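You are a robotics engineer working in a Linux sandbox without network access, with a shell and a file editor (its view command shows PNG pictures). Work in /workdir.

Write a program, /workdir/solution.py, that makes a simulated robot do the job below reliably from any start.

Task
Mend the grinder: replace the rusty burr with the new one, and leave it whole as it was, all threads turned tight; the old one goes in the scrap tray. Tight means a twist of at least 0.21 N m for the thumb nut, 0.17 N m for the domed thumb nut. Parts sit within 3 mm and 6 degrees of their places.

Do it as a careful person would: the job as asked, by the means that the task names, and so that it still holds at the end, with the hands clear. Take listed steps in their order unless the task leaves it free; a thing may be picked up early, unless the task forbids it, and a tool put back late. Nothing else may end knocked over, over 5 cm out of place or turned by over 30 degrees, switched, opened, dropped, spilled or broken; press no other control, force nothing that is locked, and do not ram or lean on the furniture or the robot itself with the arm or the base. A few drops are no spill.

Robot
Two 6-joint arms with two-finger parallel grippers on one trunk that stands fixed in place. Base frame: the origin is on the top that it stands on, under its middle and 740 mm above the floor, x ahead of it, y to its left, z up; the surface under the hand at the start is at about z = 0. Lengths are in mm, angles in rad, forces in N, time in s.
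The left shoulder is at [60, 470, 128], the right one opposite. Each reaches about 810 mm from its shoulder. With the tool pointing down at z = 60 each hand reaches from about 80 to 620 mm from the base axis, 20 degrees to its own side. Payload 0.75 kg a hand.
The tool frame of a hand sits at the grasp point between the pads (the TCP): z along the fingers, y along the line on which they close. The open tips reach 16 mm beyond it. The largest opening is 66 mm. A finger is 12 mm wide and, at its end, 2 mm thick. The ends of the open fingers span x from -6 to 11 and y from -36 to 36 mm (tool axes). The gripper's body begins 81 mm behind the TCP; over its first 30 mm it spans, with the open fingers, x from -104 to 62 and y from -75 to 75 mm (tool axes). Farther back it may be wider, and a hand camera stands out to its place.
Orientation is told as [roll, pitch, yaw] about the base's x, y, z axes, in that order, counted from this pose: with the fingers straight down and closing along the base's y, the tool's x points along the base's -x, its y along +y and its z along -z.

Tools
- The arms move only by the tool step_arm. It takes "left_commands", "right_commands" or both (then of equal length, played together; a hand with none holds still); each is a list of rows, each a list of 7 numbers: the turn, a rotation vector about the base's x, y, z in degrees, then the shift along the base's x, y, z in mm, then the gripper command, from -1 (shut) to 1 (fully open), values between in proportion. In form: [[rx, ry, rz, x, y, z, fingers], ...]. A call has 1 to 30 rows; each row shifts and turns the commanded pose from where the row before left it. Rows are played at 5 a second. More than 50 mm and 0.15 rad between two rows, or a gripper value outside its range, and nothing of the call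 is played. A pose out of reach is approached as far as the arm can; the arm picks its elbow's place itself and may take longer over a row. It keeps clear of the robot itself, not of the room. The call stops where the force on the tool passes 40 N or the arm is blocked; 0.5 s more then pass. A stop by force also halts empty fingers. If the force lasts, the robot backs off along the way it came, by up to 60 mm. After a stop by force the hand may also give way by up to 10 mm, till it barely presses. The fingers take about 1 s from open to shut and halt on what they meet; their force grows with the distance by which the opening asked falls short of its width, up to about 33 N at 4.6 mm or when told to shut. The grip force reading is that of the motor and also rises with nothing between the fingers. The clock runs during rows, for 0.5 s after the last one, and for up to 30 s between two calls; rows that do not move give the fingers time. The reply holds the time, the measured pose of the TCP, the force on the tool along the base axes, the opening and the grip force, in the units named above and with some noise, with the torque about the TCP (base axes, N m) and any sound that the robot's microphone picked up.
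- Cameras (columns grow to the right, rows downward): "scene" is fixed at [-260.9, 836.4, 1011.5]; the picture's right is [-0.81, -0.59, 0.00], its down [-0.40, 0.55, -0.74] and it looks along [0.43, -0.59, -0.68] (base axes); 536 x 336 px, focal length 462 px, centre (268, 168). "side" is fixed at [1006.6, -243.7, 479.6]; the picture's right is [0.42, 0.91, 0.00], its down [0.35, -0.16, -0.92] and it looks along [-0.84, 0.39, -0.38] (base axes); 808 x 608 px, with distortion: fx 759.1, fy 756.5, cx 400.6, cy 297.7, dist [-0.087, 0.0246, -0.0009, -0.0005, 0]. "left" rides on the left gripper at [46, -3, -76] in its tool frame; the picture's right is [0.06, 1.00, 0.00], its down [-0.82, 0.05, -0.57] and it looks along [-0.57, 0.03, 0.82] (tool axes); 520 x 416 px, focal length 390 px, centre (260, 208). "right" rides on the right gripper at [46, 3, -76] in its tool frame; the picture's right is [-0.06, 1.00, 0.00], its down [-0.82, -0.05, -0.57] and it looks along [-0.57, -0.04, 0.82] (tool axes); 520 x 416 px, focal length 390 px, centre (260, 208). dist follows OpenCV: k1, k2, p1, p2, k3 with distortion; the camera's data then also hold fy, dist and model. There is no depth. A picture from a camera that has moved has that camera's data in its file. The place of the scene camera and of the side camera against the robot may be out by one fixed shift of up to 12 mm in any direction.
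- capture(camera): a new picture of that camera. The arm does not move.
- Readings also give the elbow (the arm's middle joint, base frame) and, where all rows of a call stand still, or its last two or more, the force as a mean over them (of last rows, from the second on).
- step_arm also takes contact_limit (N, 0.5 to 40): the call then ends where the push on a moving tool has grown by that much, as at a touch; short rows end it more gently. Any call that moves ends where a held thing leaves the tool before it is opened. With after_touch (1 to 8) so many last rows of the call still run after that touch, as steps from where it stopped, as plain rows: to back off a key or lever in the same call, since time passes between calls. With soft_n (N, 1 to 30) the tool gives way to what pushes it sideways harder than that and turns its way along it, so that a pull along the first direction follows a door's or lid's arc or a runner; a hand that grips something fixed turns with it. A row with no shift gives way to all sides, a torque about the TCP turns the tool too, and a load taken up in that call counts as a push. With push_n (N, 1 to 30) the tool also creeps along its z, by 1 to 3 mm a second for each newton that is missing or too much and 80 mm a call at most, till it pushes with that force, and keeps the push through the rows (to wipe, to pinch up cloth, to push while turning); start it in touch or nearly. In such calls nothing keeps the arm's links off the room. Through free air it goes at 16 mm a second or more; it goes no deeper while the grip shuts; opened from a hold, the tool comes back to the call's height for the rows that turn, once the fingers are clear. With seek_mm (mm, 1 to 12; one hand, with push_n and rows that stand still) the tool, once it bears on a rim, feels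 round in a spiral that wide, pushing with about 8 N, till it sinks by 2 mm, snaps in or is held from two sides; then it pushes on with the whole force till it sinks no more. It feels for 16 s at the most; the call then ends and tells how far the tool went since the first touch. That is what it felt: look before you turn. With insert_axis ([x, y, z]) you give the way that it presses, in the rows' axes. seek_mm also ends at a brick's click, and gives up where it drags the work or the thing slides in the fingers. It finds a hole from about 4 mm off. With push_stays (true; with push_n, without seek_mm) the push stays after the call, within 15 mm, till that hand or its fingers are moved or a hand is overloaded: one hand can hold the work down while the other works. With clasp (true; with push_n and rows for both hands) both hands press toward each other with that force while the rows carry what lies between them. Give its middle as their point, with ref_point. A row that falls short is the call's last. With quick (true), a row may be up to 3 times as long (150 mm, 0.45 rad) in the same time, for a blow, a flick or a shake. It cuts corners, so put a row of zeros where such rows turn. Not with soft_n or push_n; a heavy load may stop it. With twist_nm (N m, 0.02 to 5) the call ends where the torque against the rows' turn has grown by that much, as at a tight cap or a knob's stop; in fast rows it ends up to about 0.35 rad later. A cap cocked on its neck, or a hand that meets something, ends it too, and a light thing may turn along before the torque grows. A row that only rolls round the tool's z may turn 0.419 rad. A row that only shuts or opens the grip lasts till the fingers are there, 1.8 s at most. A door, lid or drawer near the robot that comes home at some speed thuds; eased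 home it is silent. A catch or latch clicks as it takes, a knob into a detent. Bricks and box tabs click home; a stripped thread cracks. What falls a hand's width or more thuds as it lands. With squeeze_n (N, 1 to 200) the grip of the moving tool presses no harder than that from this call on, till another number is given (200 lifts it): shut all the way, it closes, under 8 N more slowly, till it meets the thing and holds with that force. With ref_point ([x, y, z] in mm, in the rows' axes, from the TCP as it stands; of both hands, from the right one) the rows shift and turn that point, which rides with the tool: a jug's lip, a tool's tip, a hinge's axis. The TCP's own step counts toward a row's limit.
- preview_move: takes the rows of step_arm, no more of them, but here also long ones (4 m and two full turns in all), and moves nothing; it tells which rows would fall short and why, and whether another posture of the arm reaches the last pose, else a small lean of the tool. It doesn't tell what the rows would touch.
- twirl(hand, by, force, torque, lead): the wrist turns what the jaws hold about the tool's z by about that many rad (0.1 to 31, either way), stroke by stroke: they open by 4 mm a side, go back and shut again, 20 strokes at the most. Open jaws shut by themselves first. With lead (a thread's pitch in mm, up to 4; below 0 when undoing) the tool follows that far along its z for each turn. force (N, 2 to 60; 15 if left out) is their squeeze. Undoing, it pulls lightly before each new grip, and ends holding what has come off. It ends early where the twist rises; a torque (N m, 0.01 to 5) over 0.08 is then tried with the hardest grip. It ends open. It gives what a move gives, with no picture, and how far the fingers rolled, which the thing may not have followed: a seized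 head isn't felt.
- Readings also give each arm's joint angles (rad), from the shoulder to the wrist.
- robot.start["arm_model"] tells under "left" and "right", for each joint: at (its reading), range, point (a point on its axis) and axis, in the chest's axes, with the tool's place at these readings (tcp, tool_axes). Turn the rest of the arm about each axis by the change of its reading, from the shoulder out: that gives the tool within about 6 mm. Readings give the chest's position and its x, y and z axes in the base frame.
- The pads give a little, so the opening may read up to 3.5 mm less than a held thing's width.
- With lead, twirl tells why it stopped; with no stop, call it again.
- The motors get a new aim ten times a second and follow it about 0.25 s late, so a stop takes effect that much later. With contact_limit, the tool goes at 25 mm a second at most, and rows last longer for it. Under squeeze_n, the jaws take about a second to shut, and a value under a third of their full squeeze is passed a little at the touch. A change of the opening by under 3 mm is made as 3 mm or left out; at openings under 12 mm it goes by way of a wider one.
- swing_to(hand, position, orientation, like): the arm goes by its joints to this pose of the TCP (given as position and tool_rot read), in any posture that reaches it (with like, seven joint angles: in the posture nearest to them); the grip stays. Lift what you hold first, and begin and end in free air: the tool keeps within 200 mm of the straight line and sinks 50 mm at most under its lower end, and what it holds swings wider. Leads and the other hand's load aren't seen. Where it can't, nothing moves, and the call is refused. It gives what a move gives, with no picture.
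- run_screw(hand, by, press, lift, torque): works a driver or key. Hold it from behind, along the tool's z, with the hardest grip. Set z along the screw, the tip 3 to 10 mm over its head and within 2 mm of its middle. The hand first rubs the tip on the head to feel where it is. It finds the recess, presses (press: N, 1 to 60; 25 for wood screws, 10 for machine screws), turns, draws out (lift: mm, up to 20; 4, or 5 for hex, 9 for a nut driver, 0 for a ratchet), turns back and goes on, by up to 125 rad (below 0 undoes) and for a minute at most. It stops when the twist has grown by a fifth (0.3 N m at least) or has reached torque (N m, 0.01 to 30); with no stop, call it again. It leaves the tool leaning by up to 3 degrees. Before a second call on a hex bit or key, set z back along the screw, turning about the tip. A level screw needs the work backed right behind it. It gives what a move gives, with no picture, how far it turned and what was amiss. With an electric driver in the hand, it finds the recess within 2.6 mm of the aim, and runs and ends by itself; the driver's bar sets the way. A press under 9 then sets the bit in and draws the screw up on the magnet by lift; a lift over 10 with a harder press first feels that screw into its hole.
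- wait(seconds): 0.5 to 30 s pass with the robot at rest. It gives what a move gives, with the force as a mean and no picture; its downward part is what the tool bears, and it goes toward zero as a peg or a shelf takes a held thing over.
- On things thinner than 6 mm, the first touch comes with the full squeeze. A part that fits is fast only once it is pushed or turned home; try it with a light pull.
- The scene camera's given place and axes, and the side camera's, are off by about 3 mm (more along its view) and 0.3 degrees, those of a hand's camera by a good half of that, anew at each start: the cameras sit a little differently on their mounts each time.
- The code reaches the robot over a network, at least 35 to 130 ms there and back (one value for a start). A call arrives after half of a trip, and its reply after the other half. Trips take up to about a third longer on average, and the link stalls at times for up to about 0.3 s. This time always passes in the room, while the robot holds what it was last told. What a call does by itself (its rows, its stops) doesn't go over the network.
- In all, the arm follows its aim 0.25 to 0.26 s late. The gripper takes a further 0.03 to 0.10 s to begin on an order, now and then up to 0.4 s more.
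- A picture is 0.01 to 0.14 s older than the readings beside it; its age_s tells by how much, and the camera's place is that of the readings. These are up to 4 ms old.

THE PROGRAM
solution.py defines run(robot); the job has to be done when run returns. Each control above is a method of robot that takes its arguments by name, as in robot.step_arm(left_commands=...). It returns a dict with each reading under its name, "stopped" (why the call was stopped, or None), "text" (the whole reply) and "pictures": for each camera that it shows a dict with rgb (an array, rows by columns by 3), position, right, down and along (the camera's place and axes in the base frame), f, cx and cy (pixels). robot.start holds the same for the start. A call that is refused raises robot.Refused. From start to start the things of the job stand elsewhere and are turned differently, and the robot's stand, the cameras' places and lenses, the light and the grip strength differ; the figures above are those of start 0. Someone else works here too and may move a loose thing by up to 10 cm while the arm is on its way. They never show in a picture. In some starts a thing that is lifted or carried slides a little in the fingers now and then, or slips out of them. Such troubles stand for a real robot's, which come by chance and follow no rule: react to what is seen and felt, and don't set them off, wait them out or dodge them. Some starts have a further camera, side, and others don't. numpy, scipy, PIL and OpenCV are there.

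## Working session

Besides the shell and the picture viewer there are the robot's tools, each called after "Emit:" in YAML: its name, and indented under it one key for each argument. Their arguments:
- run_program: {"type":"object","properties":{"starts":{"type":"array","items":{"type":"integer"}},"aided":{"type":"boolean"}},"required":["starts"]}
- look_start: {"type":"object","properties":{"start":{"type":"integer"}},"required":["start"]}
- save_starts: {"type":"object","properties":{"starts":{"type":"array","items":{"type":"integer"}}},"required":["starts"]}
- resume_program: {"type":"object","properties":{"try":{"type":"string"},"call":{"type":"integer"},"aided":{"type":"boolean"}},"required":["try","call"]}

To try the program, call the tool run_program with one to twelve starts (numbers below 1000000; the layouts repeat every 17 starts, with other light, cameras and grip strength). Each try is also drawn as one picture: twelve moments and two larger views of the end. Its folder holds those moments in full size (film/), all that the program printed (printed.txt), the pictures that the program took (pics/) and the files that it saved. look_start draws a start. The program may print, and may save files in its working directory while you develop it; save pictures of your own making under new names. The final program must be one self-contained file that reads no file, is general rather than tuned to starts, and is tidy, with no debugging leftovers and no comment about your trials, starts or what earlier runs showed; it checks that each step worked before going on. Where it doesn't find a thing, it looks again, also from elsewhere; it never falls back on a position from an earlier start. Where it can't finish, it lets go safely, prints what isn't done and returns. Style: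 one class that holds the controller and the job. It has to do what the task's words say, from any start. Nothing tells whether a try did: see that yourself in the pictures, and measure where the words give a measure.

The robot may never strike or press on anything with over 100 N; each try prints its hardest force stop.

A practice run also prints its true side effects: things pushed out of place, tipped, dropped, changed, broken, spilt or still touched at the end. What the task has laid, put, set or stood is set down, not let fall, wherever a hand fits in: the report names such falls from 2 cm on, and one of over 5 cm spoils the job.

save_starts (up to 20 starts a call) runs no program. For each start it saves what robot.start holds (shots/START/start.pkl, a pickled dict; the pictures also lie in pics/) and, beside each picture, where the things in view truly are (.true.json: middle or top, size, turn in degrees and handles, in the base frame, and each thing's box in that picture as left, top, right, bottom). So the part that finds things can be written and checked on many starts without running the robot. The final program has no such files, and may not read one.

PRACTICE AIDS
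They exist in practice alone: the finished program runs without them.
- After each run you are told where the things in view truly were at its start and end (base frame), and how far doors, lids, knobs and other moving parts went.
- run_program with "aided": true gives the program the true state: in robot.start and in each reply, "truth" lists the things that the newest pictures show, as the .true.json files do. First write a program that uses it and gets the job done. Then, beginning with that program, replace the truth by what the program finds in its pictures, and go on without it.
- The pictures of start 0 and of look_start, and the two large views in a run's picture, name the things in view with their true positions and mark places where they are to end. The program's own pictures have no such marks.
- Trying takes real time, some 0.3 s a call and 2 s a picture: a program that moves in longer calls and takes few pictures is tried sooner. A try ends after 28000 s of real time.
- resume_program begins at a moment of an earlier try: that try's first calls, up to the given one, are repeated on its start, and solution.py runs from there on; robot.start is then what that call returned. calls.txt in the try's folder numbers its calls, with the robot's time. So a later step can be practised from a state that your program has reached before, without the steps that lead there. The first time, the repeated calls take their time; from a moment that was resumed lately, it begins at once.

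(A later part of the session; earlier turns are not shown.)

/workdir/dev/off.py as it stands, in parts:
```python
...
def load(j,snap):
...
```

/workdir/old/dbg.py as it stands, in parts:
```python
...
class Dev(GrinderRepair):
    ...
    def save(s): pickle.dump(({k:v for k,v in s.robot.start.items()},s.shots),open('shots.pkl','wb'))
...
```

View /workdir/runs/033_start333/film.png

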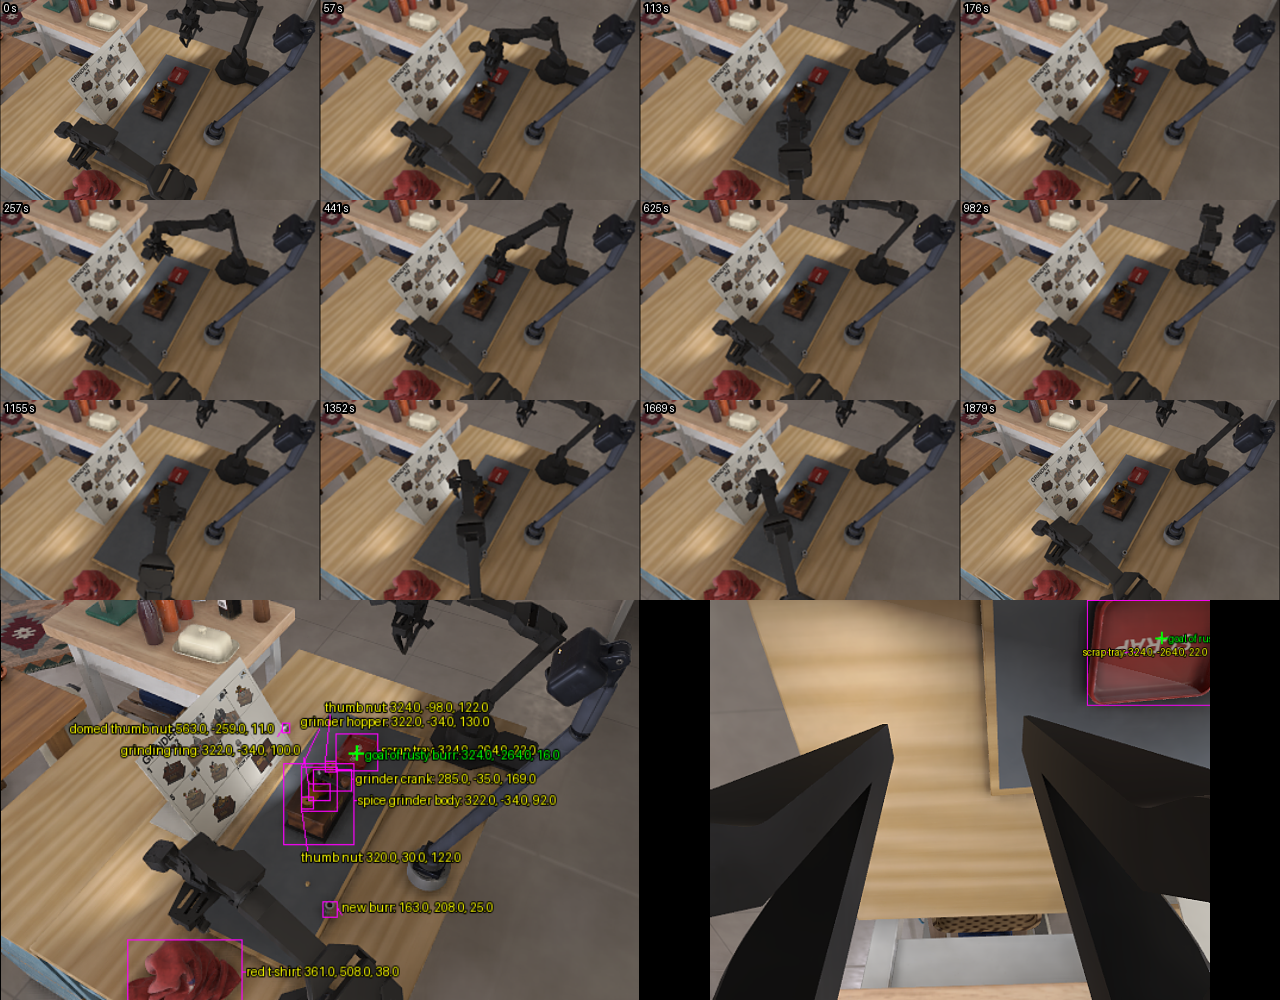

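```bash
cd /workdir; cat mont.py | head -30; ls runs/033_start127/film; python3 - <<'E'
import json,glob,numpy as np
# which hand pictures had the true resting place of the nut in view
P=np.array([563,-259,11.])
for f in sorted(glob.glob('runs/033_start333/pics/*.json')):
    if 'true' in f: continue
    c=json.load(open(f))
    d=P-np.array(c['position']); z=d@np.array(c['along'])
    if z<=0: continue
    u=c['cx']+c['f']*(d@np.array(c['right']))/z; v=c['cy']+c['f']*(d@np.array(c['down']))/z
    if 0<u<2*c['cx'] and 0<v<2*c['cy'] and 'scene' not in f and 'side' not in f: print(f.split('/')[-1],round(u),round(v),round(z),np.round(c['position']))
E
```

```text
import sys,cv2,numpy as np,glob,os
def mont(files,out,cols=3,scale=1.0,rot=False,gamma=1.0):
    ims=[]
    for f in files:
        im=cv2.imread(f)
        if gamma!=1: im=(255*(im/255.)**gamma).astype(np.uint8)
        if rot: im=cv2.rotate(im,cv2.ROTATE_180)
        im=cv2.resize(im,(int(520*scale),int(416*scale)),interpolation=cv2.INTER_CUBIC if scale>1 else cv2.INTER_AREA)
        cv2.putText(im,os.path.basename(f)[:-4],(5,18),0,0.55,(0,255,255),1)
        ims.append(im)
    while len(ims)%cols: ims.append(ims[0]*0)
    cv2.imwrite(out,np.vstack([np.hstack(ims[r:r+cols]) for r in range(0,len(ims),cols)]))
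if __name__=='__main__':
    import argparse
    a=argparse.ArgumentParser(); a.add_argument('files',nargs='+'); a.add_argument('-o',default='v/a.png'); a.add_argument('-c',type=int,default=3); a.add_argument('-s',type=float,default=1); a.add_argument('-r',action='store_true'); a.add_argument('-g',type=float,default=1)
    a=a.parse_args(); mont(a.files,a.o,a.c,a.s,a.r,a.g)
00_0s.png
01_53s.png
02_116s.png
03_175s.png
04_287s.png
05_397s.png
06_611s.png
07_837s.png
08_1040s.png
09_1221s.png
10_1507s.png
11_1743s.png
000_right.json 251 248 516 [ 226. -225.  404.]
007_left.json 301 303 587 [256. 110. 384.]
018_right.json 71 260 479 [214. -53. 362.]
023_left.json 325 285 523 [268.  68. 325.]
026_left.json 167 258 533 [222.  32. 334.]
054_right.json 118 279 416 [ 229. -311.  307.]
056_right.json 124 325 351 [ 254. -310.  236.]
061_right.json 353 338 359 [ 245. -240.  233.]
118_right.json 10 148 339 [ 300. -202.  314.]
125_right.json 148 310 419 [264. -69. 288.]
129_left.json 257 378 433 [320.  67. 252.]
135_right.json 2 94 416 [ 258. -184.  417.]
143_right.json 122 298 460 [235. -48. 322.]
147_left.json 254 415 454 [296. 106. 256.]
159_right.json 67 328 460 [193. -11. 302.]
161_right.json 50 225 392 [ 239. -265.  317.]
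170_right.json 112 361 308 [ 265. -309.  189.]
175_right.json 449 354 284 [ 277. -242.  181.]
204_left.json 243 358 485 [314.  94. 300.]
207_left.json 305 366 512 [262.  98. 312.]
210_right.json 68 291 431 [ 181. -328.  309.]
218_left.json 276 314 609 [255. 137. 395.]
221_right.json 297 196 336 [ 393. -338.  292.]
223_right.json 341 240 394 [ 329. -390.  313.]
225_right.json 82 326 481 [ 123. -391.  310.]
230_right.json 410 288 412 [ 268. -436.  300.]
252_left.json 330 398 553 [210. 159. 309.]
254_left.json 282 383 438 [305.  63. 258.]
257_left.json 241 397 448 [314.  94. 260.]
262_left.json 484 391 379 [386. 121. 226.]
266_left.json 276 303 622 [253. 136. 409.]
275_right.json 129 281 441 [280. -46. 323.]
287_left.json 305 362 511 [265.  95. 314.]
290_right.json 81 357 287 [ 279. -290.  184.]
295_right.json 32 294 253 [ 322. -247.  185.]
297_right.json 6 333 277 [ 269. -264.  186.]
317_left.json 242 366 480 [313.  93. 298.]
356_left.json 329 396 555 [209. 160. 309.]
359_left.json 284 378 441 [305.  62. 260.]
366_left.json 241 387 456 [312.  95. 265.]
368_left.json 376 382 457 [241.  58. 265.]
373_right.json 438 369 429 [253.  57. 251.]
377_left.json 277 317 610 [254. 138. 397.]
379_left.json 305 370 510 [262. 102. 307.]
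400_left.json 241 369 478 [314.  94. 296.]
407_right.json 1 99 416 [ 256. -187.  416.]
416_right.json 64 338 287 [ 279. -280.  188.]
420_right.json 342 360 300 [ 294. -191.  186.]
448_left.json 330 396 556 [207. 160. 309.]
450_left.json 280 386 436 [306.  64. 256.]
453_left.json 242 392 453 [313.  94. 264.]
462_left.json 494 389 376 [382. 121. 224.]
464_left.json 275 302 622 [254. 137. 408.]
473_right.json 135 282 445 [272. -48. 321.]
478_left.json 305 365 509 [264.  96. 309.]
481_right.json 39 354 288 [ 262. -280.  185.]
503_left.json 242 367 479 [314.  96. 295.]
538_left.json 329 395 557 [206. 160. 309.]
540_left.json 282 386 435 [307.  63. 257.]
542_left.json 241 395 452 [313.  97. 262.]
544_left.json 277 303 622 [254. 137. 408.]
552_left.json 306 367 509 [264.  97. 311.]
555_right.json 38 352 287 [ 263. -279.  185.]
572_left.json 241 366 482 [314.  95. 300.]
578_right.json 21 315 257 [ 304. -252.  181.]
590_right.json 2 100 416 [ 256. -189.  415.]
```

```bash
cd /workdir; python3 - <<'E'
import glob,json,numpy as np
from PIL import Image,ImageDraw
ends={127:(314,49),200:(368,167),206:(337,112),271:(310,24),349:(295,27),684:(361,57),906:(336,90),1714:(346,49),5115:(330,-42),8500:(303,-18),34007:(348,108)}
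W,H=400,320
out=Image.new('RGB',(W*4,H*3))
for k,(s,p) in enumerate(ends.items()):
    fs=sorted([f for f in glob.glob(f'runs/033_start{s}/pics/*.png') if 'left' in f or 'right' in f],key=lambda f:int(f.split('/')[-1].split('_')[0]))
    im=Image.open(fs[-1]).convert('RGB').resize((W,H)); ImageDraw.Draw(im).text((4,4),f'{s} {fs[-1].split("/")[-1]}',fill=(255,255,0))
    out.paste(im,(k%4*W,k//4*H))
out.save('v/ends033.png')
E
```

```text
(no output)
```

View /workdir/v/ends033.png

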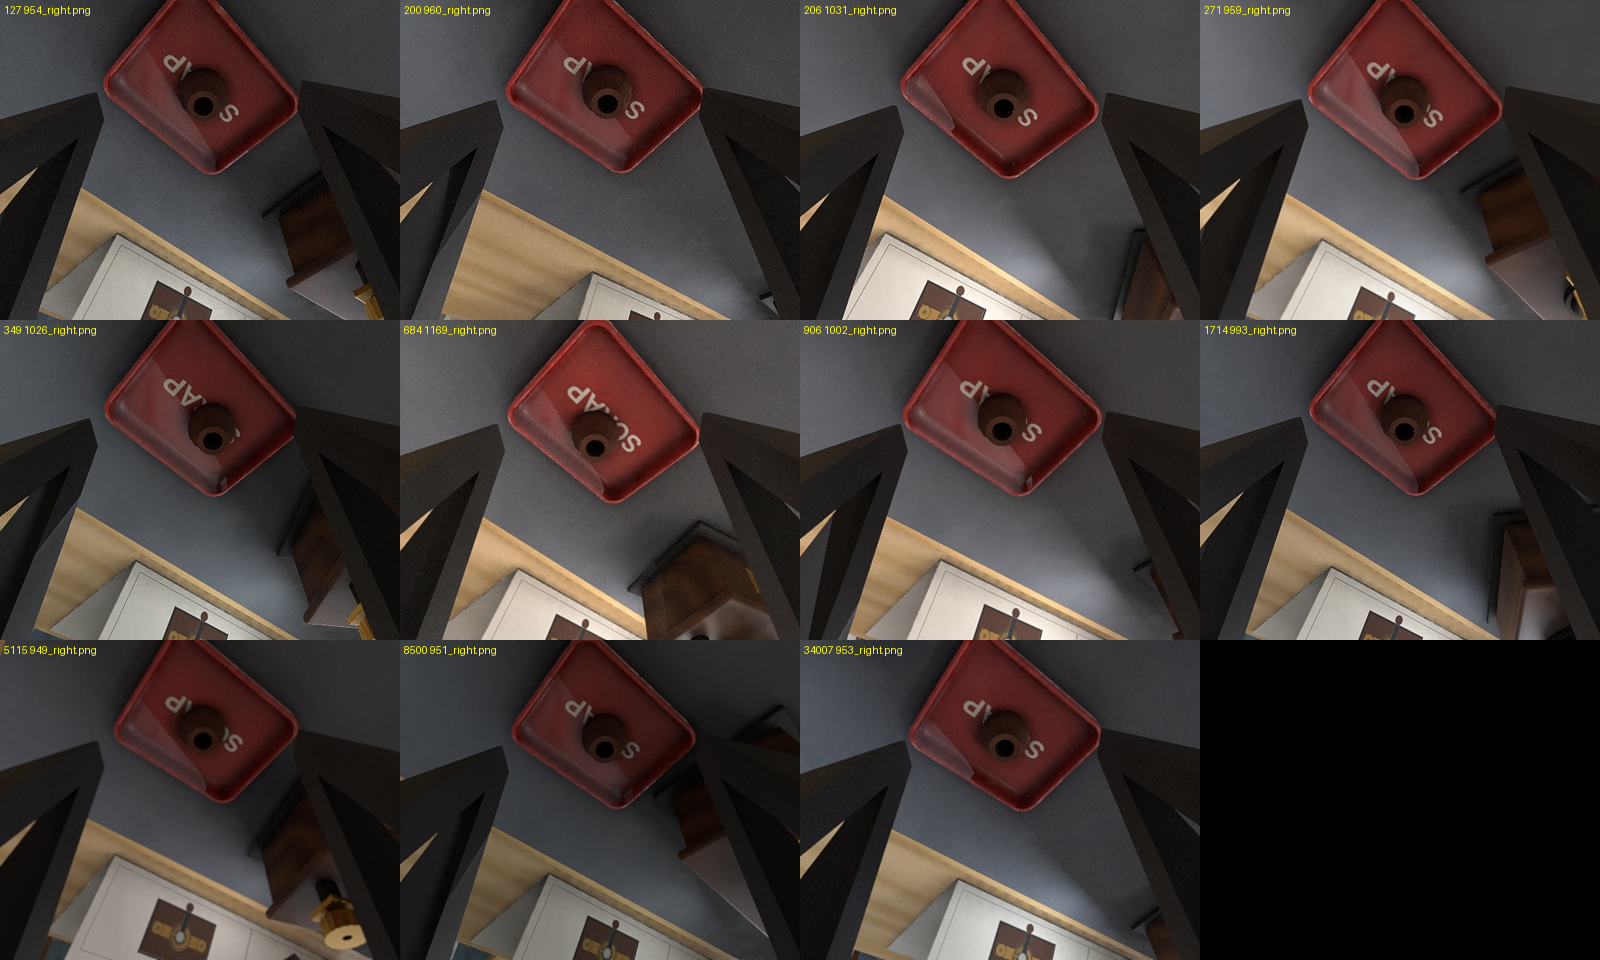

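```bash
cd /workdir; python3 - <<'E'
import glob,json,numpy as np
from PIL import Image,ImageDraw
ends={127:(314,49),200:(368,167),206:(337,112),271:(310,24),349:(295,27),684:(361,57),906:(336,90),1714:(346,49),5115:(330,-42),8500:(303,-18),34007:(348,108)}
W,H=400,320
out=Image.new('RGB',(W*4,H*3))
for k,(s,p) in enumerate(ends.items()):
    fs=sorted([f for f in glob.glob(f'runs/033_start{s}/pics/*.png') if 'left' in f or 'right' in f],key=lambda f:int(f.split('/')[-1].split('_')[0]))
    for f in fs[::-1]:
        c=json.load(open(f[:-3]+'json')); d=np.array([*p,140])-c['position']; z=d@np.array(c['along'])
        u=c['cx']+c['f']*(d@np.array(c['right']))/z; v=c['cy']+c['f']*(d@np.array(c['down']))/z
        if z>0 and 150<u<370 and 40<v<260: break
    im=Image.open(f).convert('RGB').point(lambda x:int(255*(x/255)**.75)).rotate(180).resize((W,H)); ImageDraw.Draw(im).text((4,4),f'{s} {f.split("/")[-1]} of {fs[-1].split("/")[-1]}',fill=(255,255,0))
    out.paste(im,(k%4*W,k//4*H))
out.save('v/ends033b.png')
E
python3 mont.py -c 3 -s 0.9 -o v/f333.png $(for n in 118 161 175 221 223 420; do echo runs/033_start333/pics/${n}_right.png; done)
grep -n "0\.21\|0\.17\|TIGHT\|torque" core.py
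```

```text
359:    "first nut": make_part("nut", (STUDS[0], 0, FLANGE_TOP), 31, tight=0.21),
360:    "second nut": make_part("nut", (STUDS[1], 0, FLANGE_TOP), 31, tight=0.21),
362:    "domed nut": make_part("cap", (0, 0, 76), 83, tight=0.17),
701:                if "twist_nm" in options and "torque" in stop:
1830:                readings.append(self.reply[hand + "_wrist_torque"][2])
```

View /workdir/v/ends033b.png

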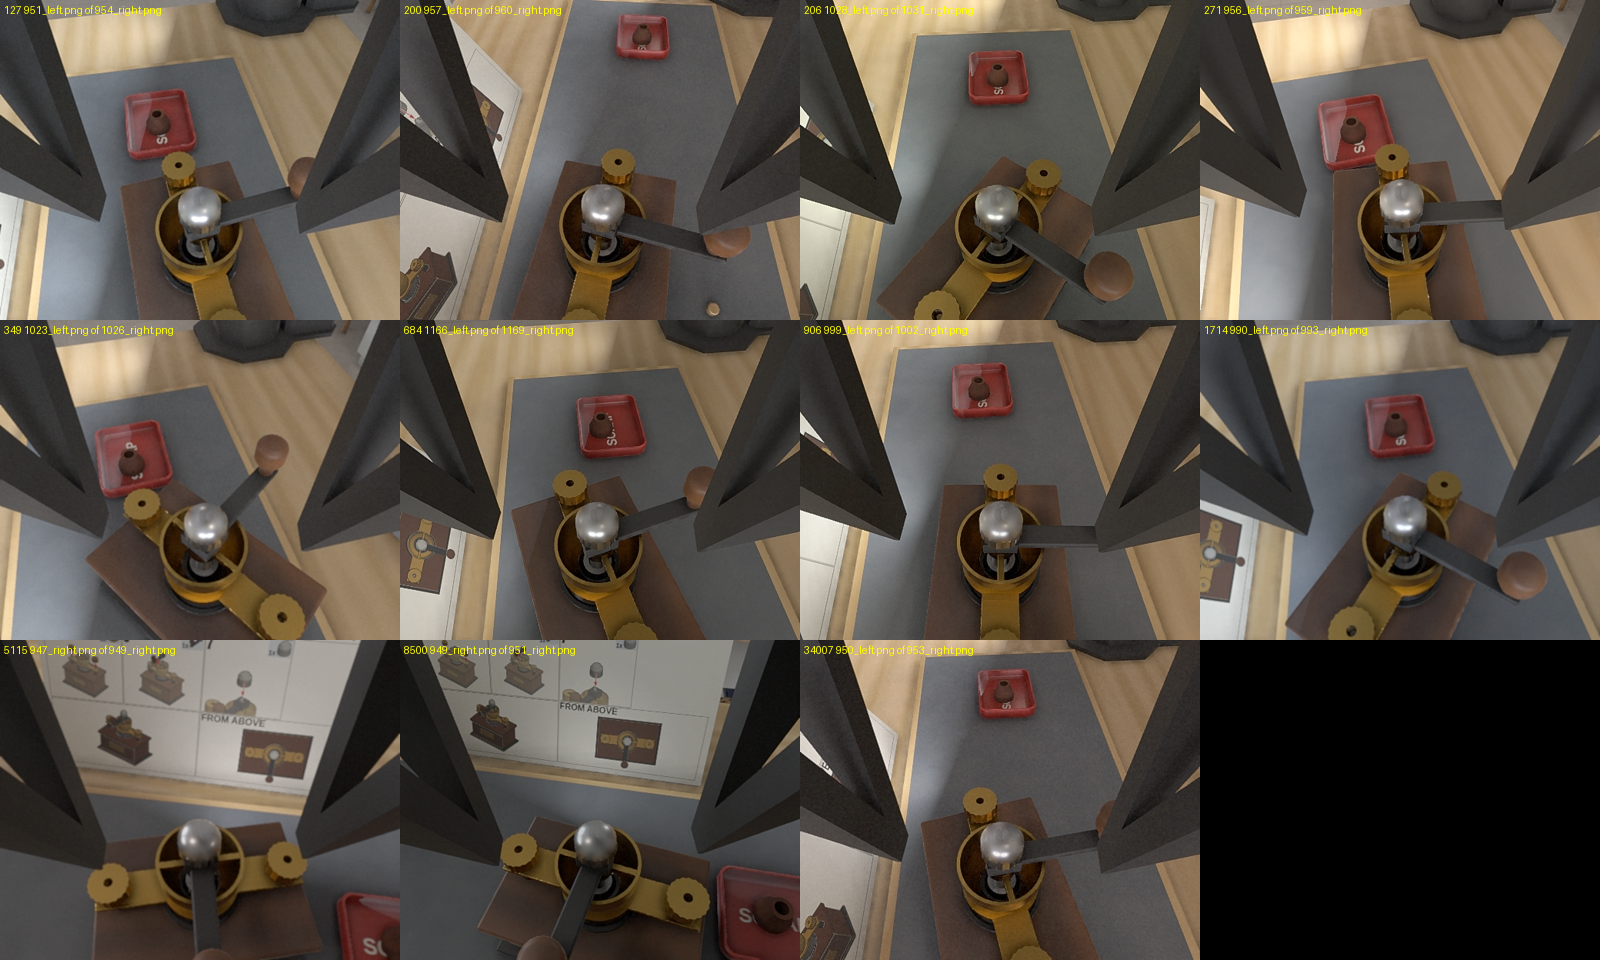

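View /workdir/v/f333.png

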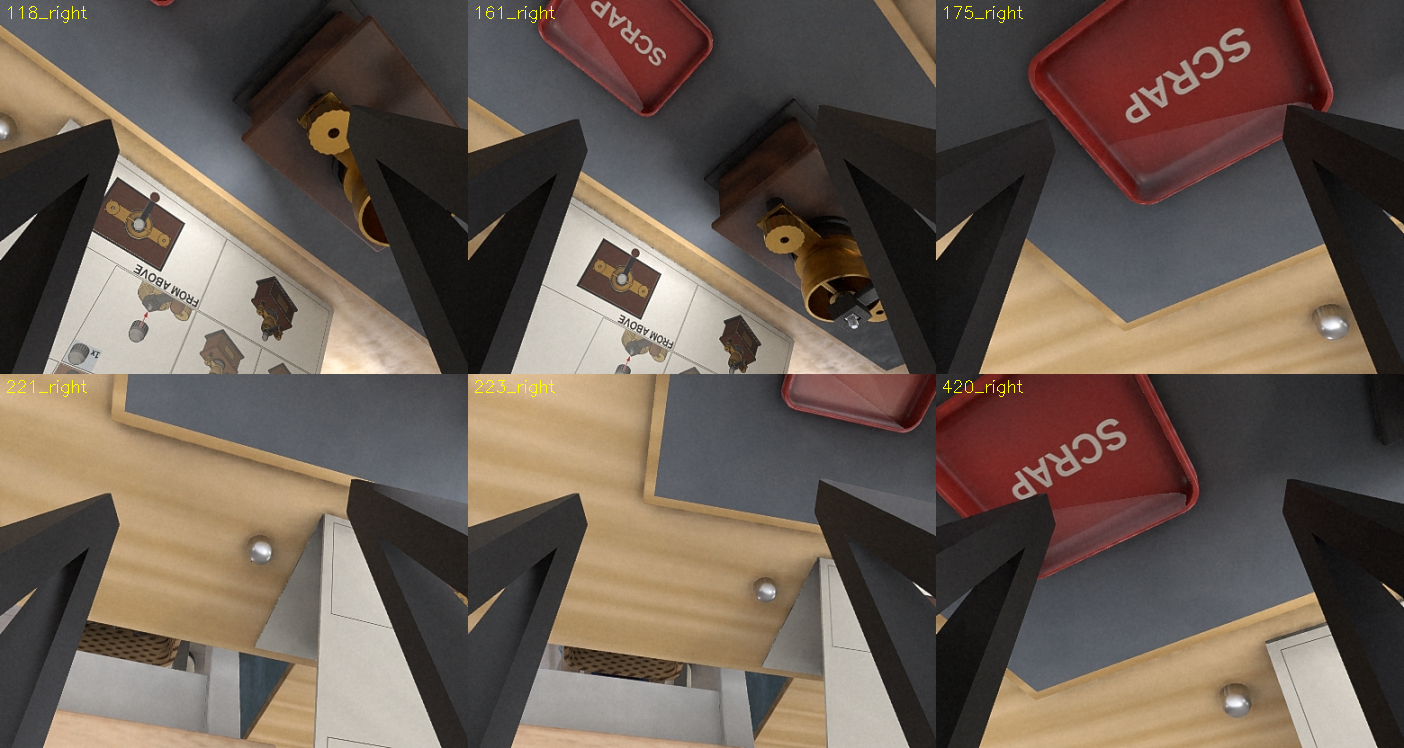

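```bash
cd /workdir; grep -n "def " p7_find.py; grep -n "off_the_robot\|on_the_table\|def in_area" core.py; sed -n 1812,1850p core.py
```

```text
3:    def inside_board(self, places):
9:    def ground(self, places, beyond=0.0):
12:    def off_the_robot(self, places):
17:    def seat(self, name):
20:    def above_seat(self, name):
23:    def askew(self, name):
28:    def pin_height(self, name):
31:    def fits_pin(self, name, pose):
36:    def on_pin(self, name):
39:    def in_tray(self, name):
42:    def view_of(self, spot, distance, side=0.0, hand=None):
53:    def hiding_places(self, name):
65:    def footholds(self, name, eye, middle):
74:    def pin_poses(self, name):
81:    def guesses(self, name, spots, fine=False):
99:    def gaps(self, name, points):
104:    def can_lie(self, name, pose):
115:    def sunk(self, name, pose):
120:    def plausibility(self, name, pose):
128:    def mask_known(self, view):
135:    def likely_poses(self, view, name, spots, fine=False):
143:    def search(self, name, around, within=np.inf, rounds=3):
174:    def weigh(self, name, pose, views):
190:    def likeliest_pose(self, name, middle, distance):
216:    def examine(self, name, middle, proof):
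240:    def bed_down(self, name):
252:    def locate(self, name, around=None):
257:    def find_board(self):
1033:    def off_the_robot(self, places):
1078:        spots = spots[self.off_the_robot(spots)]
1134:        return self.off_the_robot(middle) and self.before_leaflet(points) > -15 and (name not in PARTS or self.headroom(points) > -14)
            if (stopped or self.above_seat(name) < 0.1) and self.tighten(hand, name, high):
                return
            self.ready_stroke(hand, name, high)
            self.grip(hand, name, SLIPPING_TWIST / PARTS[name].shape.grip_lever)
            stopped = self.stroke(hand, name, low - high, step=0.3 if self.above_seat(name) > 2.5 else 0.15, twist_nm=RUNNING_TWIST)
            if stopped:
                # A stop leaves the aim off the axis, where a roll could catch on the hopper.
                self.ready_stroke(hand, name)
        raise Setback(f"the {name} doesn't come tight")

    def tighten(self, hand, name, high):
        """Draw a nut up with the hardest grip till the twist is enough; returns False if it still runs freely."""
        for attempt in range(4):
            self.ready_stroke(hand, name, high - 0.15 * attempt)
            self.grip(hand, name)
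            readings = [0, 0]
            for count in range(24):
                self.stroke(hand, name, -0.03)
                readings.append(self.reply[hand + "_wrist_torque"][2])
                twist = np.mean(readings[-3:])
                if twist > RUNNING_TWIST and self.above_seat(name) > 3.5:
                    self.back_off(hand)
                    self.unscrew(name)
                    raise Setback(f"the {name} has jammed on its thread")
                if twist > PARTS[name].tight + TWIST_MARGIN * (1 - attempt / 6):
                    self.tightened.add(name)
                    self.ease(hand)
                    return True
                if count > 10 and twist < 0.8 * RUNNING_TWIST:
                    return False
        raise Setback(f"the fingers slip on the {name} before it is tight")

    # ------------------------------------------------------------------------ the job

    def survey(self):
        self.locate("body", (330, 0))
        if not self.things["board"].known:
            for side in (0, 0.7):
                self.view_of(self.middle("hopper"), 240, side, self.other(self.nearer_hand(self.middle("body"))))
```

```bash
cd /workdir; cat p7_find.py
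```

```text
    # ------------------------------------------------------------------------ finding things

    def inside_board(self, places):
        """How far these places lie within the board's edge."""
        if not self.things["board"].known:
            return np.zeros(np.shape(places)[:-1])
        return (BOARD_HALF - np.abs(carry(inverse(self.where("board")), places)[..., :2])).min(-1)

    def ground(self, places, beyond=0.0):
        return np.where(self.inside_board(places) > -3, BOARD_TOP, beyond)

    def off_the_robot(self, places):
        """Whether these places are clear of the feet of the mast and the arms."""
        feet = [(MAST_FOOT, 55), *((arm.shoulder, 120) for arm in self.arms.values())]
        return np.all([apart(places, foot) > radius for foot, radius in feet], 0)

    def seat(self, name):
        return self.where("body") @ PARTS[name].seat

    def above_seat(self, name):
        return self.where(name)[2, 3] - self.seat(name)[2, 3]

    def askew(self, name):
        """How far a part is turned from its seat."""
        period = PARTS[name].shape.period
        return wrap(yaw_of(self.where(name)) - yaw_of(self.seat(name)), period) if period else 0

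    def pin_height(self, name):
        return PARTS[name].pin_top - PARTS[name].seat[2, 3]

    def fits_pin(self, name, pose):
        """Whether a part at this pose is on the shaft or on its stud, at whatever height."""
        miss = gap(self.seat(name), pose)
        return np.hypot(*miss[:2]) < 0.22 * PARTS[name].shape.width and tilt_of(pose) < 0.35 and -4 < miss[2] < self.pin_height(name) + 2

    def on_pin(self, name):
        return self.fits_pin(name, self.where(name))

    def in_tray(self, name):
        return self.things["tray"].known and (np.abs(carry(inverse(self.where("tray")), self.middle(name))) < (45, 35, 27)).all()

    def view_of(self, spot, distance, side=0.0, hand=None):
        """Look at a spot from about this far, turned so much to one side; with the nearer hand if none is given."""
        hand, cloud = hand or self.nearer_hand(spot), self.obstacles()
        for more, turned in product((0, 40, 80, 130), (side, side / 2, 0, 0.8, -0.8, 2.3, -2.3)):
            back = frame(TOOL_DOWN, (46 - 0.36 * (distance + more), 0, 0.93 * (distance + more) - 76))
            pose = self.within_reach(hand, upright(*spot, self.azimuth(hand, spot) + turned) @ back, spot)
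            if self.strain(hand, pose) < np.inf and self.can_pass(hand, pose, cloud):
                self.travel(hand, pose, None if self.held(hand) else FULL_OPENING)
                return self.look(hand)
        return None

    def hiding_places(self, name):
        """Spots close enough together to miss nothing; a dropped part may have rolled far, or lie on the grinder."""
        more = 120 * (name in self.handled)
        spots = np.array(list(product(np.arange(140 - more, 501, 60), np.arange(-420 - more, 541 + more, 60), [LID_TOP])))
        spots = spots[self.off_the_robot(spots)]
        if name != "body":
            spots[:, 2] = self.ground(spots)
        if name in self.handled:
            tops = [*product((-60, 0, 60), (-30, 30), [0]), *product((0, *STUDS), [0], [FLANGE_TOP]), (0, 0, HOPPER_TOP)]
            spots = np.vstack([carry(self.where("body"), tops), spots])
        return spots

    def footholds(self, name, eye, middle):
        """Where a thing could stand that is seen in the direction of a place, at whatever distance."""
        ground = LID_TOP if name == "body" else self.ground(middle)
        if name not in self.handled:
            return [np.append(middle[:2], ground)]
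        levels, half = [ground, *LID_TOP + np.array([0, FLANGE_TOP, HOPPER_TOP])], self.things[name].shape.middle[2]
        spots = [eye + (level + half - eye[2]) / (middle - eye)[2] * (middle - eye) - half * UP for level in levels]
        return spots[:1] + [spot for spot in spots[1:] if (np.abs(carry(inverse(self.where("body")), spot)[:2]) < (100, 70)).all()]

    def pin_poses(self, name):
        """How a part can come to rest on its pin."""
        part = PARTS[name]
        heights = (0, THREAD_LENGTH) if part.tight else (0, *part.ledges)
        return [self.seat(name) @ upright(0, 0, height, yaw)
                for height, yaw in product(heights, np.arange(0, part.shape.period or 0.01, np.radians(5)))]

    def guesses(self, name, spots, fine=False):
        """Poses to try: each way that a thing can lie, at each of the spots."""
        shape, poses, step = self.things[name].shape, [], np.radians(5 if fine else 10)
        if name == "body":
            half = np.pi if self.things["crank"].on == "body" else np.pi / 2
            return [upright(*spot, yaw_of(self.where(name)) + angle) for spot in spots for angle in np.arange(-half, half, step)]
        rests = shape.rests if name in self.handled else shape.rests[:1]
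        if fine and name in PARTS and not shape.period:
            rests = tipped(0, 15, 30, 50, 70, 90, 110, 125, 145, 165, 180)
        for rest in rests:
            lying = resting(shape, rest)
            if shape.period:
                yaws = np.arange(0, shape.period, step)
            else:
                yaws = [0] if abs(rest[2, 2]) > 0.99 else np.arange(0, 2 * np.pi, np.radians(22.5 if fine else 36))
            poses += [upright(*spot, yaw) @ lying for spot in spots for yaw in yaws]
        return poses

    def gaps(self, name, points):
        """How far these points of a thing lie outside each other thing that is known."""
        others = set(self.known()) - set(self.family(name))
        return [distance_to(self.things[other].shape.solids, carry(inverse(self.where(other)), points)) for other in others]

    def can_lie(self, name, pose):
        """Whether there is room for a thing at this pose, and something under it."""
        shape = self.things[name].shape
        points, middle = carry(pose, shape.cloud), carry(pose, shape.middle)
        gaps = self.gaps(name, points)
        if any((others < -1.5).mean() > 0.2 for others in gaps):
            return False
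        if name in PARTS and self.headroom(points) > 25:
            return any(others.min() < 6 for others in gaps)
        return self.off_the_robot(middle) and self.before_leaflet(points) > -15 and (name not in PARTS or self.headroom(points) > -14)

    def sunk(self, name, pose):
        """How deep a part at this pose would be in the ground or in the grinder's box."""
        points = carry(pose, self.things[name].shape.cloud)
        return -min(self.headroom(points), distance_to(BOX, carry(inverse(self.where("body")), points)).min(), 0)

    def plausibility(self, name, pose):
        """Less than one where a thing sinks into the ground, or wouldn't stay unless it leans on something."""
        shape = self.things[name].shape
        if name not in self.handled or self.fits_pin(name, pose):
            return 1.2
        askew = min(abs(tilt_of(pose) - tilt_of(rest)) for rest in shape.rests)
        return (0.7 + 0.3 * np.exp(-(askew / 0.15) ** 2)) * np.exp(-(self.sunk(name, pose) / 10) ** 2)

    def mask_known(self, view):
        """Leave out of further matches in a picture the edges that known things account for."""
        if not view.masked and self.known():
            for u, v in self.edges_in(view, self.known(), 2).pixels:
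                cv2.circle(view.unexplained, (round(u), round(v)), 2, 0, -1)
            view.maps, view.masked = {}, True

    def likely_poses(self, view, name, spots, fine=False):
        """Where a thing could be near these spots; best first."""
        self.mask_known(view)
        found = self.match(view, name, self.guesses(name, spots, fine), 44)
        found = self.match(view, name, [guess.pose for guess in found[:60]], 6)
        found = [guess for guess in found if guess.score > LIKELY and self.can_lie(name, guess.pose)]
        return sorted(found, key=lambda guess: -guess.score * self.plausibility(name, guess.pose))

    def search(self, name, around, within=np.inf, rounds=3):
        """Look for a thing, nearest to a place first; returns whether it is found.

        Each further round looks from another side and is content with less. The first leaves out a mistrusted place.
        """
        shape = self.things[name].shape
        pinned = name in self.handled and self.on_pin(name)
        lay_there = pinned or name in self.handled and self.headroom(carry(self.where(name), shape.cloud)) < 8
        self.forget(name)
        for side, promise, stricter in ((0, 0.27, 0.11), (1.1, LIKELY, 0.05), (-1.1, LIKELY, -0.03))[:rounds]:
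            proof = shape.proof + stricter * (name in self.handled)
            refuted = self.mistrusted.pop(name, [])
            if lay_there and not refuted and self.examine(name, around, proof - pinned * (0.1 if PARTS[name].tight else 0.3)):
                return True
            spots = self.hiding_places(name)
            spots = spots[np.argsort(apart(spots, around))][np.sort(apart(spots, around)) < within]
            while len(spots):
                view, covered, found = self.view_of(spots[0], 320, side), np.zeros(len(spots), bool), []
                if view:
                    eye = self.where(view.hand + " camera")[:3, 3]
                    covered = self.in_sight(view, spots + 12 * UP, 30) & (np.linalg.norm(spots - eye, axis=1) < 450)
                    found = self.likely_poses(view, name, spots[covered])
                covered[0] = True
                spots, most = spots[~covered], len(refuted) + 3
                for middle in [carry(guess.pose, shape.middle) for guess in found if guess.score > promise]:
                    if len(refuted) < most and all(apart(middle, at) > 30 for at in refuted):
                        if self.examine(name, middle, proof):
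                            return True
                        refuted.append(middle)
        return False

    def weigh(self, name, pose, views):
        """Fit a guess to earlier pictures; its score is how many more of its edge points they bear out than not."""
        reply, before, covariance = self.reply, self.poses(), self.covariance
        self.covariance = covariance.copy()
        self.enter(name, None, pose, spread(3, 3, 6, 8))
        for view in views + views[:-1]:
            self.reply, view.hits[name] = view.reply, ()
            self.enter(view.hand, None, view.poses[view.hand], spread(0.8, 0.8, 0.1, 0.2))
            self.enter(view.hand + " joints", None, view.poses[view.hand + " joints"], spread())
            self.fit(view, [name], widest=6)
        pose, (share, count) = self.where(name), support(views, [name])
        self.reply, self.covariance = reply, covariance
        self.correct(before, np.zeros(len(covariance)))
        self.forget(name)
        return Record(pose=pose, share=share, score=(share - 0.45) * count * self.plausibility(name, pose))

    def likeliest_pose(self, name, middle, distance):
        """How a thing seems to lie near a place, and the last picture taken for that.

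        One picture leaves the distance and the tilt of a dropped part open, so its guesses are weighed in three.
        """
        shape, views, found = self.things[name].shape, [], []
        for side in (0, 1.1, -1.1):
            view = self.view_of(middle, distance, side)
            if not view:
                break
            view.reply, view.poses = self.reply, self.poses()
            views.append(view)
            spots = self.footholds(name, self.where(view.hand + " camera")[:3, 3], middle)
            fresh = [guess for spot in spots for guess in distinct(self.likely_poses(view, name, [spot], fine=True), shape, 8)]
            if name not in self.handled:
                return (fresh[0].pose if fresh else None), view
            if apart(middle, self.seat(name)[:3, 3]) < 30 + shape.size:
                fresh += distinct(self.match(view, name, self.pin_poses(name), 4), shape, 3)
            weighed = [self.weigh(name, guess.pose, views) for guess in found + fresh]
            weighed = [guess for guess in weighed if guess.score > 0 and self.can_lie(name, guess.pose)]
            found = distinct(sorted(weighed, key=score, reverse=True), shape, 8)
            if not found:
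                break
            middle = carry(found[0].pose, shape.middle)
        return (found[0].pose, views[-1]) if found and found[0].score > 12 else (None, None)

    def examine(self, name, middle, proof):
        """Look at a place closely from three sides; if that share of a thing's edges shows, it is known from then on."""
        distance = 160 + self.things[name].shape.size
        pose, view = self.likeliest_pose(name, middle, distance)
        if pose is None:
            return False
        doubt = spread(4, 5, 9, 6) if name in PARTS else spread(4, 0, 0, 4)
        self.enter(name, None, pose, doubt / 4 if name in self.handled else doubt)
        for member in self.family(name):
            self.things[member].known = True
        self.fit(view, self.family(name), widest=6)
        views = [view]
        for side in (0,) if name in self.handled else (0.9, -0.9):
            if support(views, self.family(name))[0] > proof - 0.15:
                views += filter(None, [self.view_of(self.middle(name), distance, side)])
        unlikely = name in self.handled and (np.mean([weakest_support(view, name) for view in views]) < proof - 0.15
                                             or self.sunk(name, self.where(name)) > 4)
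        if support(views, self.family(name))[0] < proof or unlikely or not self.can_lie(name, self.where(name)):
            self.forget(name)
            return False
        if name in PARTS:
            self.bed_down(name)
        return True

    def bed_down(self, name):
        """A part that seems to be on its pin, or to stand free on something level, is taken to."""
        pose, shape = self.where(name), PARTS[name].shape
        floor = self.ground(pose[:3, 3]) + TRAY_FLOOR * self.in_tray(name)
        level = min(floor, LID_TOP, LID_TOP + FLANGE_TOP, key=lambda level: abs(level - pose[2, 3]))
        standing = upright(*pose[:2, 3], level, yaw_of(pose))
        if self.on_pin(name):
            self.hand_over(name, "body", spread(1, 1.5, 3, 2))
        elif tilt_of(pose) < 0.2 and abs(pose[2, 3] - level) < 5 and all(
                gaps.min() > 1.5 for gaps in self.gaps(name, carry(standing, shape.cloud[shape.cloud[:, 2] > 2]))):
            self.enter(name, None, standing, spread(1.5, 0.3, 0.7, 2))

    def locate(self, name, around=None):
        """See to it that the place of a thing is known."""
        if not self.things[name].known and not self.search(name, self.middle(name) if around is None else around):
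            raise Setback(f"can't find the {name}")

    def find_board(self):
        """Find the board by the rim at one of its ends."""
        poses = [upright(x, y, BOARD_TOP, yaw) for x, y, yaw in
                 product((280, 330, 380), range(-150, 201, 50), np.radians(np.arange(-96, -83, 1.5)))]
        for y, side in product((400, -340), (0.7, -0.3)):
            view = self.view_of(np.array([330.0, y, BOARD_TOP]), 380, side * np.sign(y))
            found = self.match(view, "board", [guess.pose for guess in self.match(view, "board", poses, 36)[:20]], 8)
            if found:
                self.enter("board", None, found[0].pose, spread(6, 0, 0, 1.5))
                self.fit(view, ["board"])
                slot = self.things["board"].slot
                if support([view], ["board"])[0] > 0.6 and self.covariance[slot, slot].diagonal()[:2].max() < 5.5 ** 2:
                    return
                self.forget("board")
        raise Setback("can't find the board")
```

```bash
cd /workdir; cmp solution.py runs/033_start333/solution.py && echo "solution.py is the file that was tried"; grep -n -A6 "def before_leaflet" solution.py; grep -n "TWIST_MARGIN =" solution.py; grep -n -i -A12 "def ring" solution.py | head -30; sed -n 352,364p solution.py; grep -n "^import\|^from\|^class\|^def run" solution.py; grep -c "open(\|truth\|/workdir" solution.py
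```

```text
solution.py is the file that was tried
1304:    def before_leaflet(self, points):
1305-        """How far the points stay in front of the leaflet that leans behind the board."""
1306-        foot = self.where("board")[0, 3] + BOARD_HALF[1] + 20 if self.things["board"].known else 490
1307-        return (foot + 0.4 * points[:, 2] - points[:, 0]).min()
1308-
1309-    def has_room(self, tool, cloud, least, most, margin, above=0.5, beyond=0.0):
1310-        """Whether the hand, at openings from least to most, keeps a margin from the points and stays above the ground."""
492:TWIST_MARGIN = 0.08


PARTS = {
    "rusty burr": make_part("burr", (0, 0, 0), 83),
    "new burr": make_part("burr", (0, 0, 0), 83, (75, 64)),
    "ring": make_part("ring", (0, 0, 0), 83, (3,)),
    "hopper": make_part("hopper", (0, 0, 20), 83, (23, 11)),
    "first nut": make_part("nut", (STUDS[0], 0, FLANGE_TOP), 31, tight=0.21),
    "second nut": make_part("nut", (STUDS[1], 0, FLANGE_TOP), 31, tight=0.21),
    "crank": make_part("crank", (0, 0, 64), 83, (11,), ahead=2.5),
    "domed nut": make_part("cap", (0, 0, 76), 83, tight=0.17),
}
ABOVE_THE_BURR = ("ring", "hopper", "first nut", "second nut", "crank", "domed nut")
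7:from functools import partial
8:from itertools import product
9:from types import SimpleNamespace as Record
11:import cv2
12:import numpy as np
13:from scipy.spatial import cKDTree
14:from scipy.spatial.transform import Rotation
497:class Setback(Exception):
501:class GrinderRepair:
2023:def run(robot):
0
```

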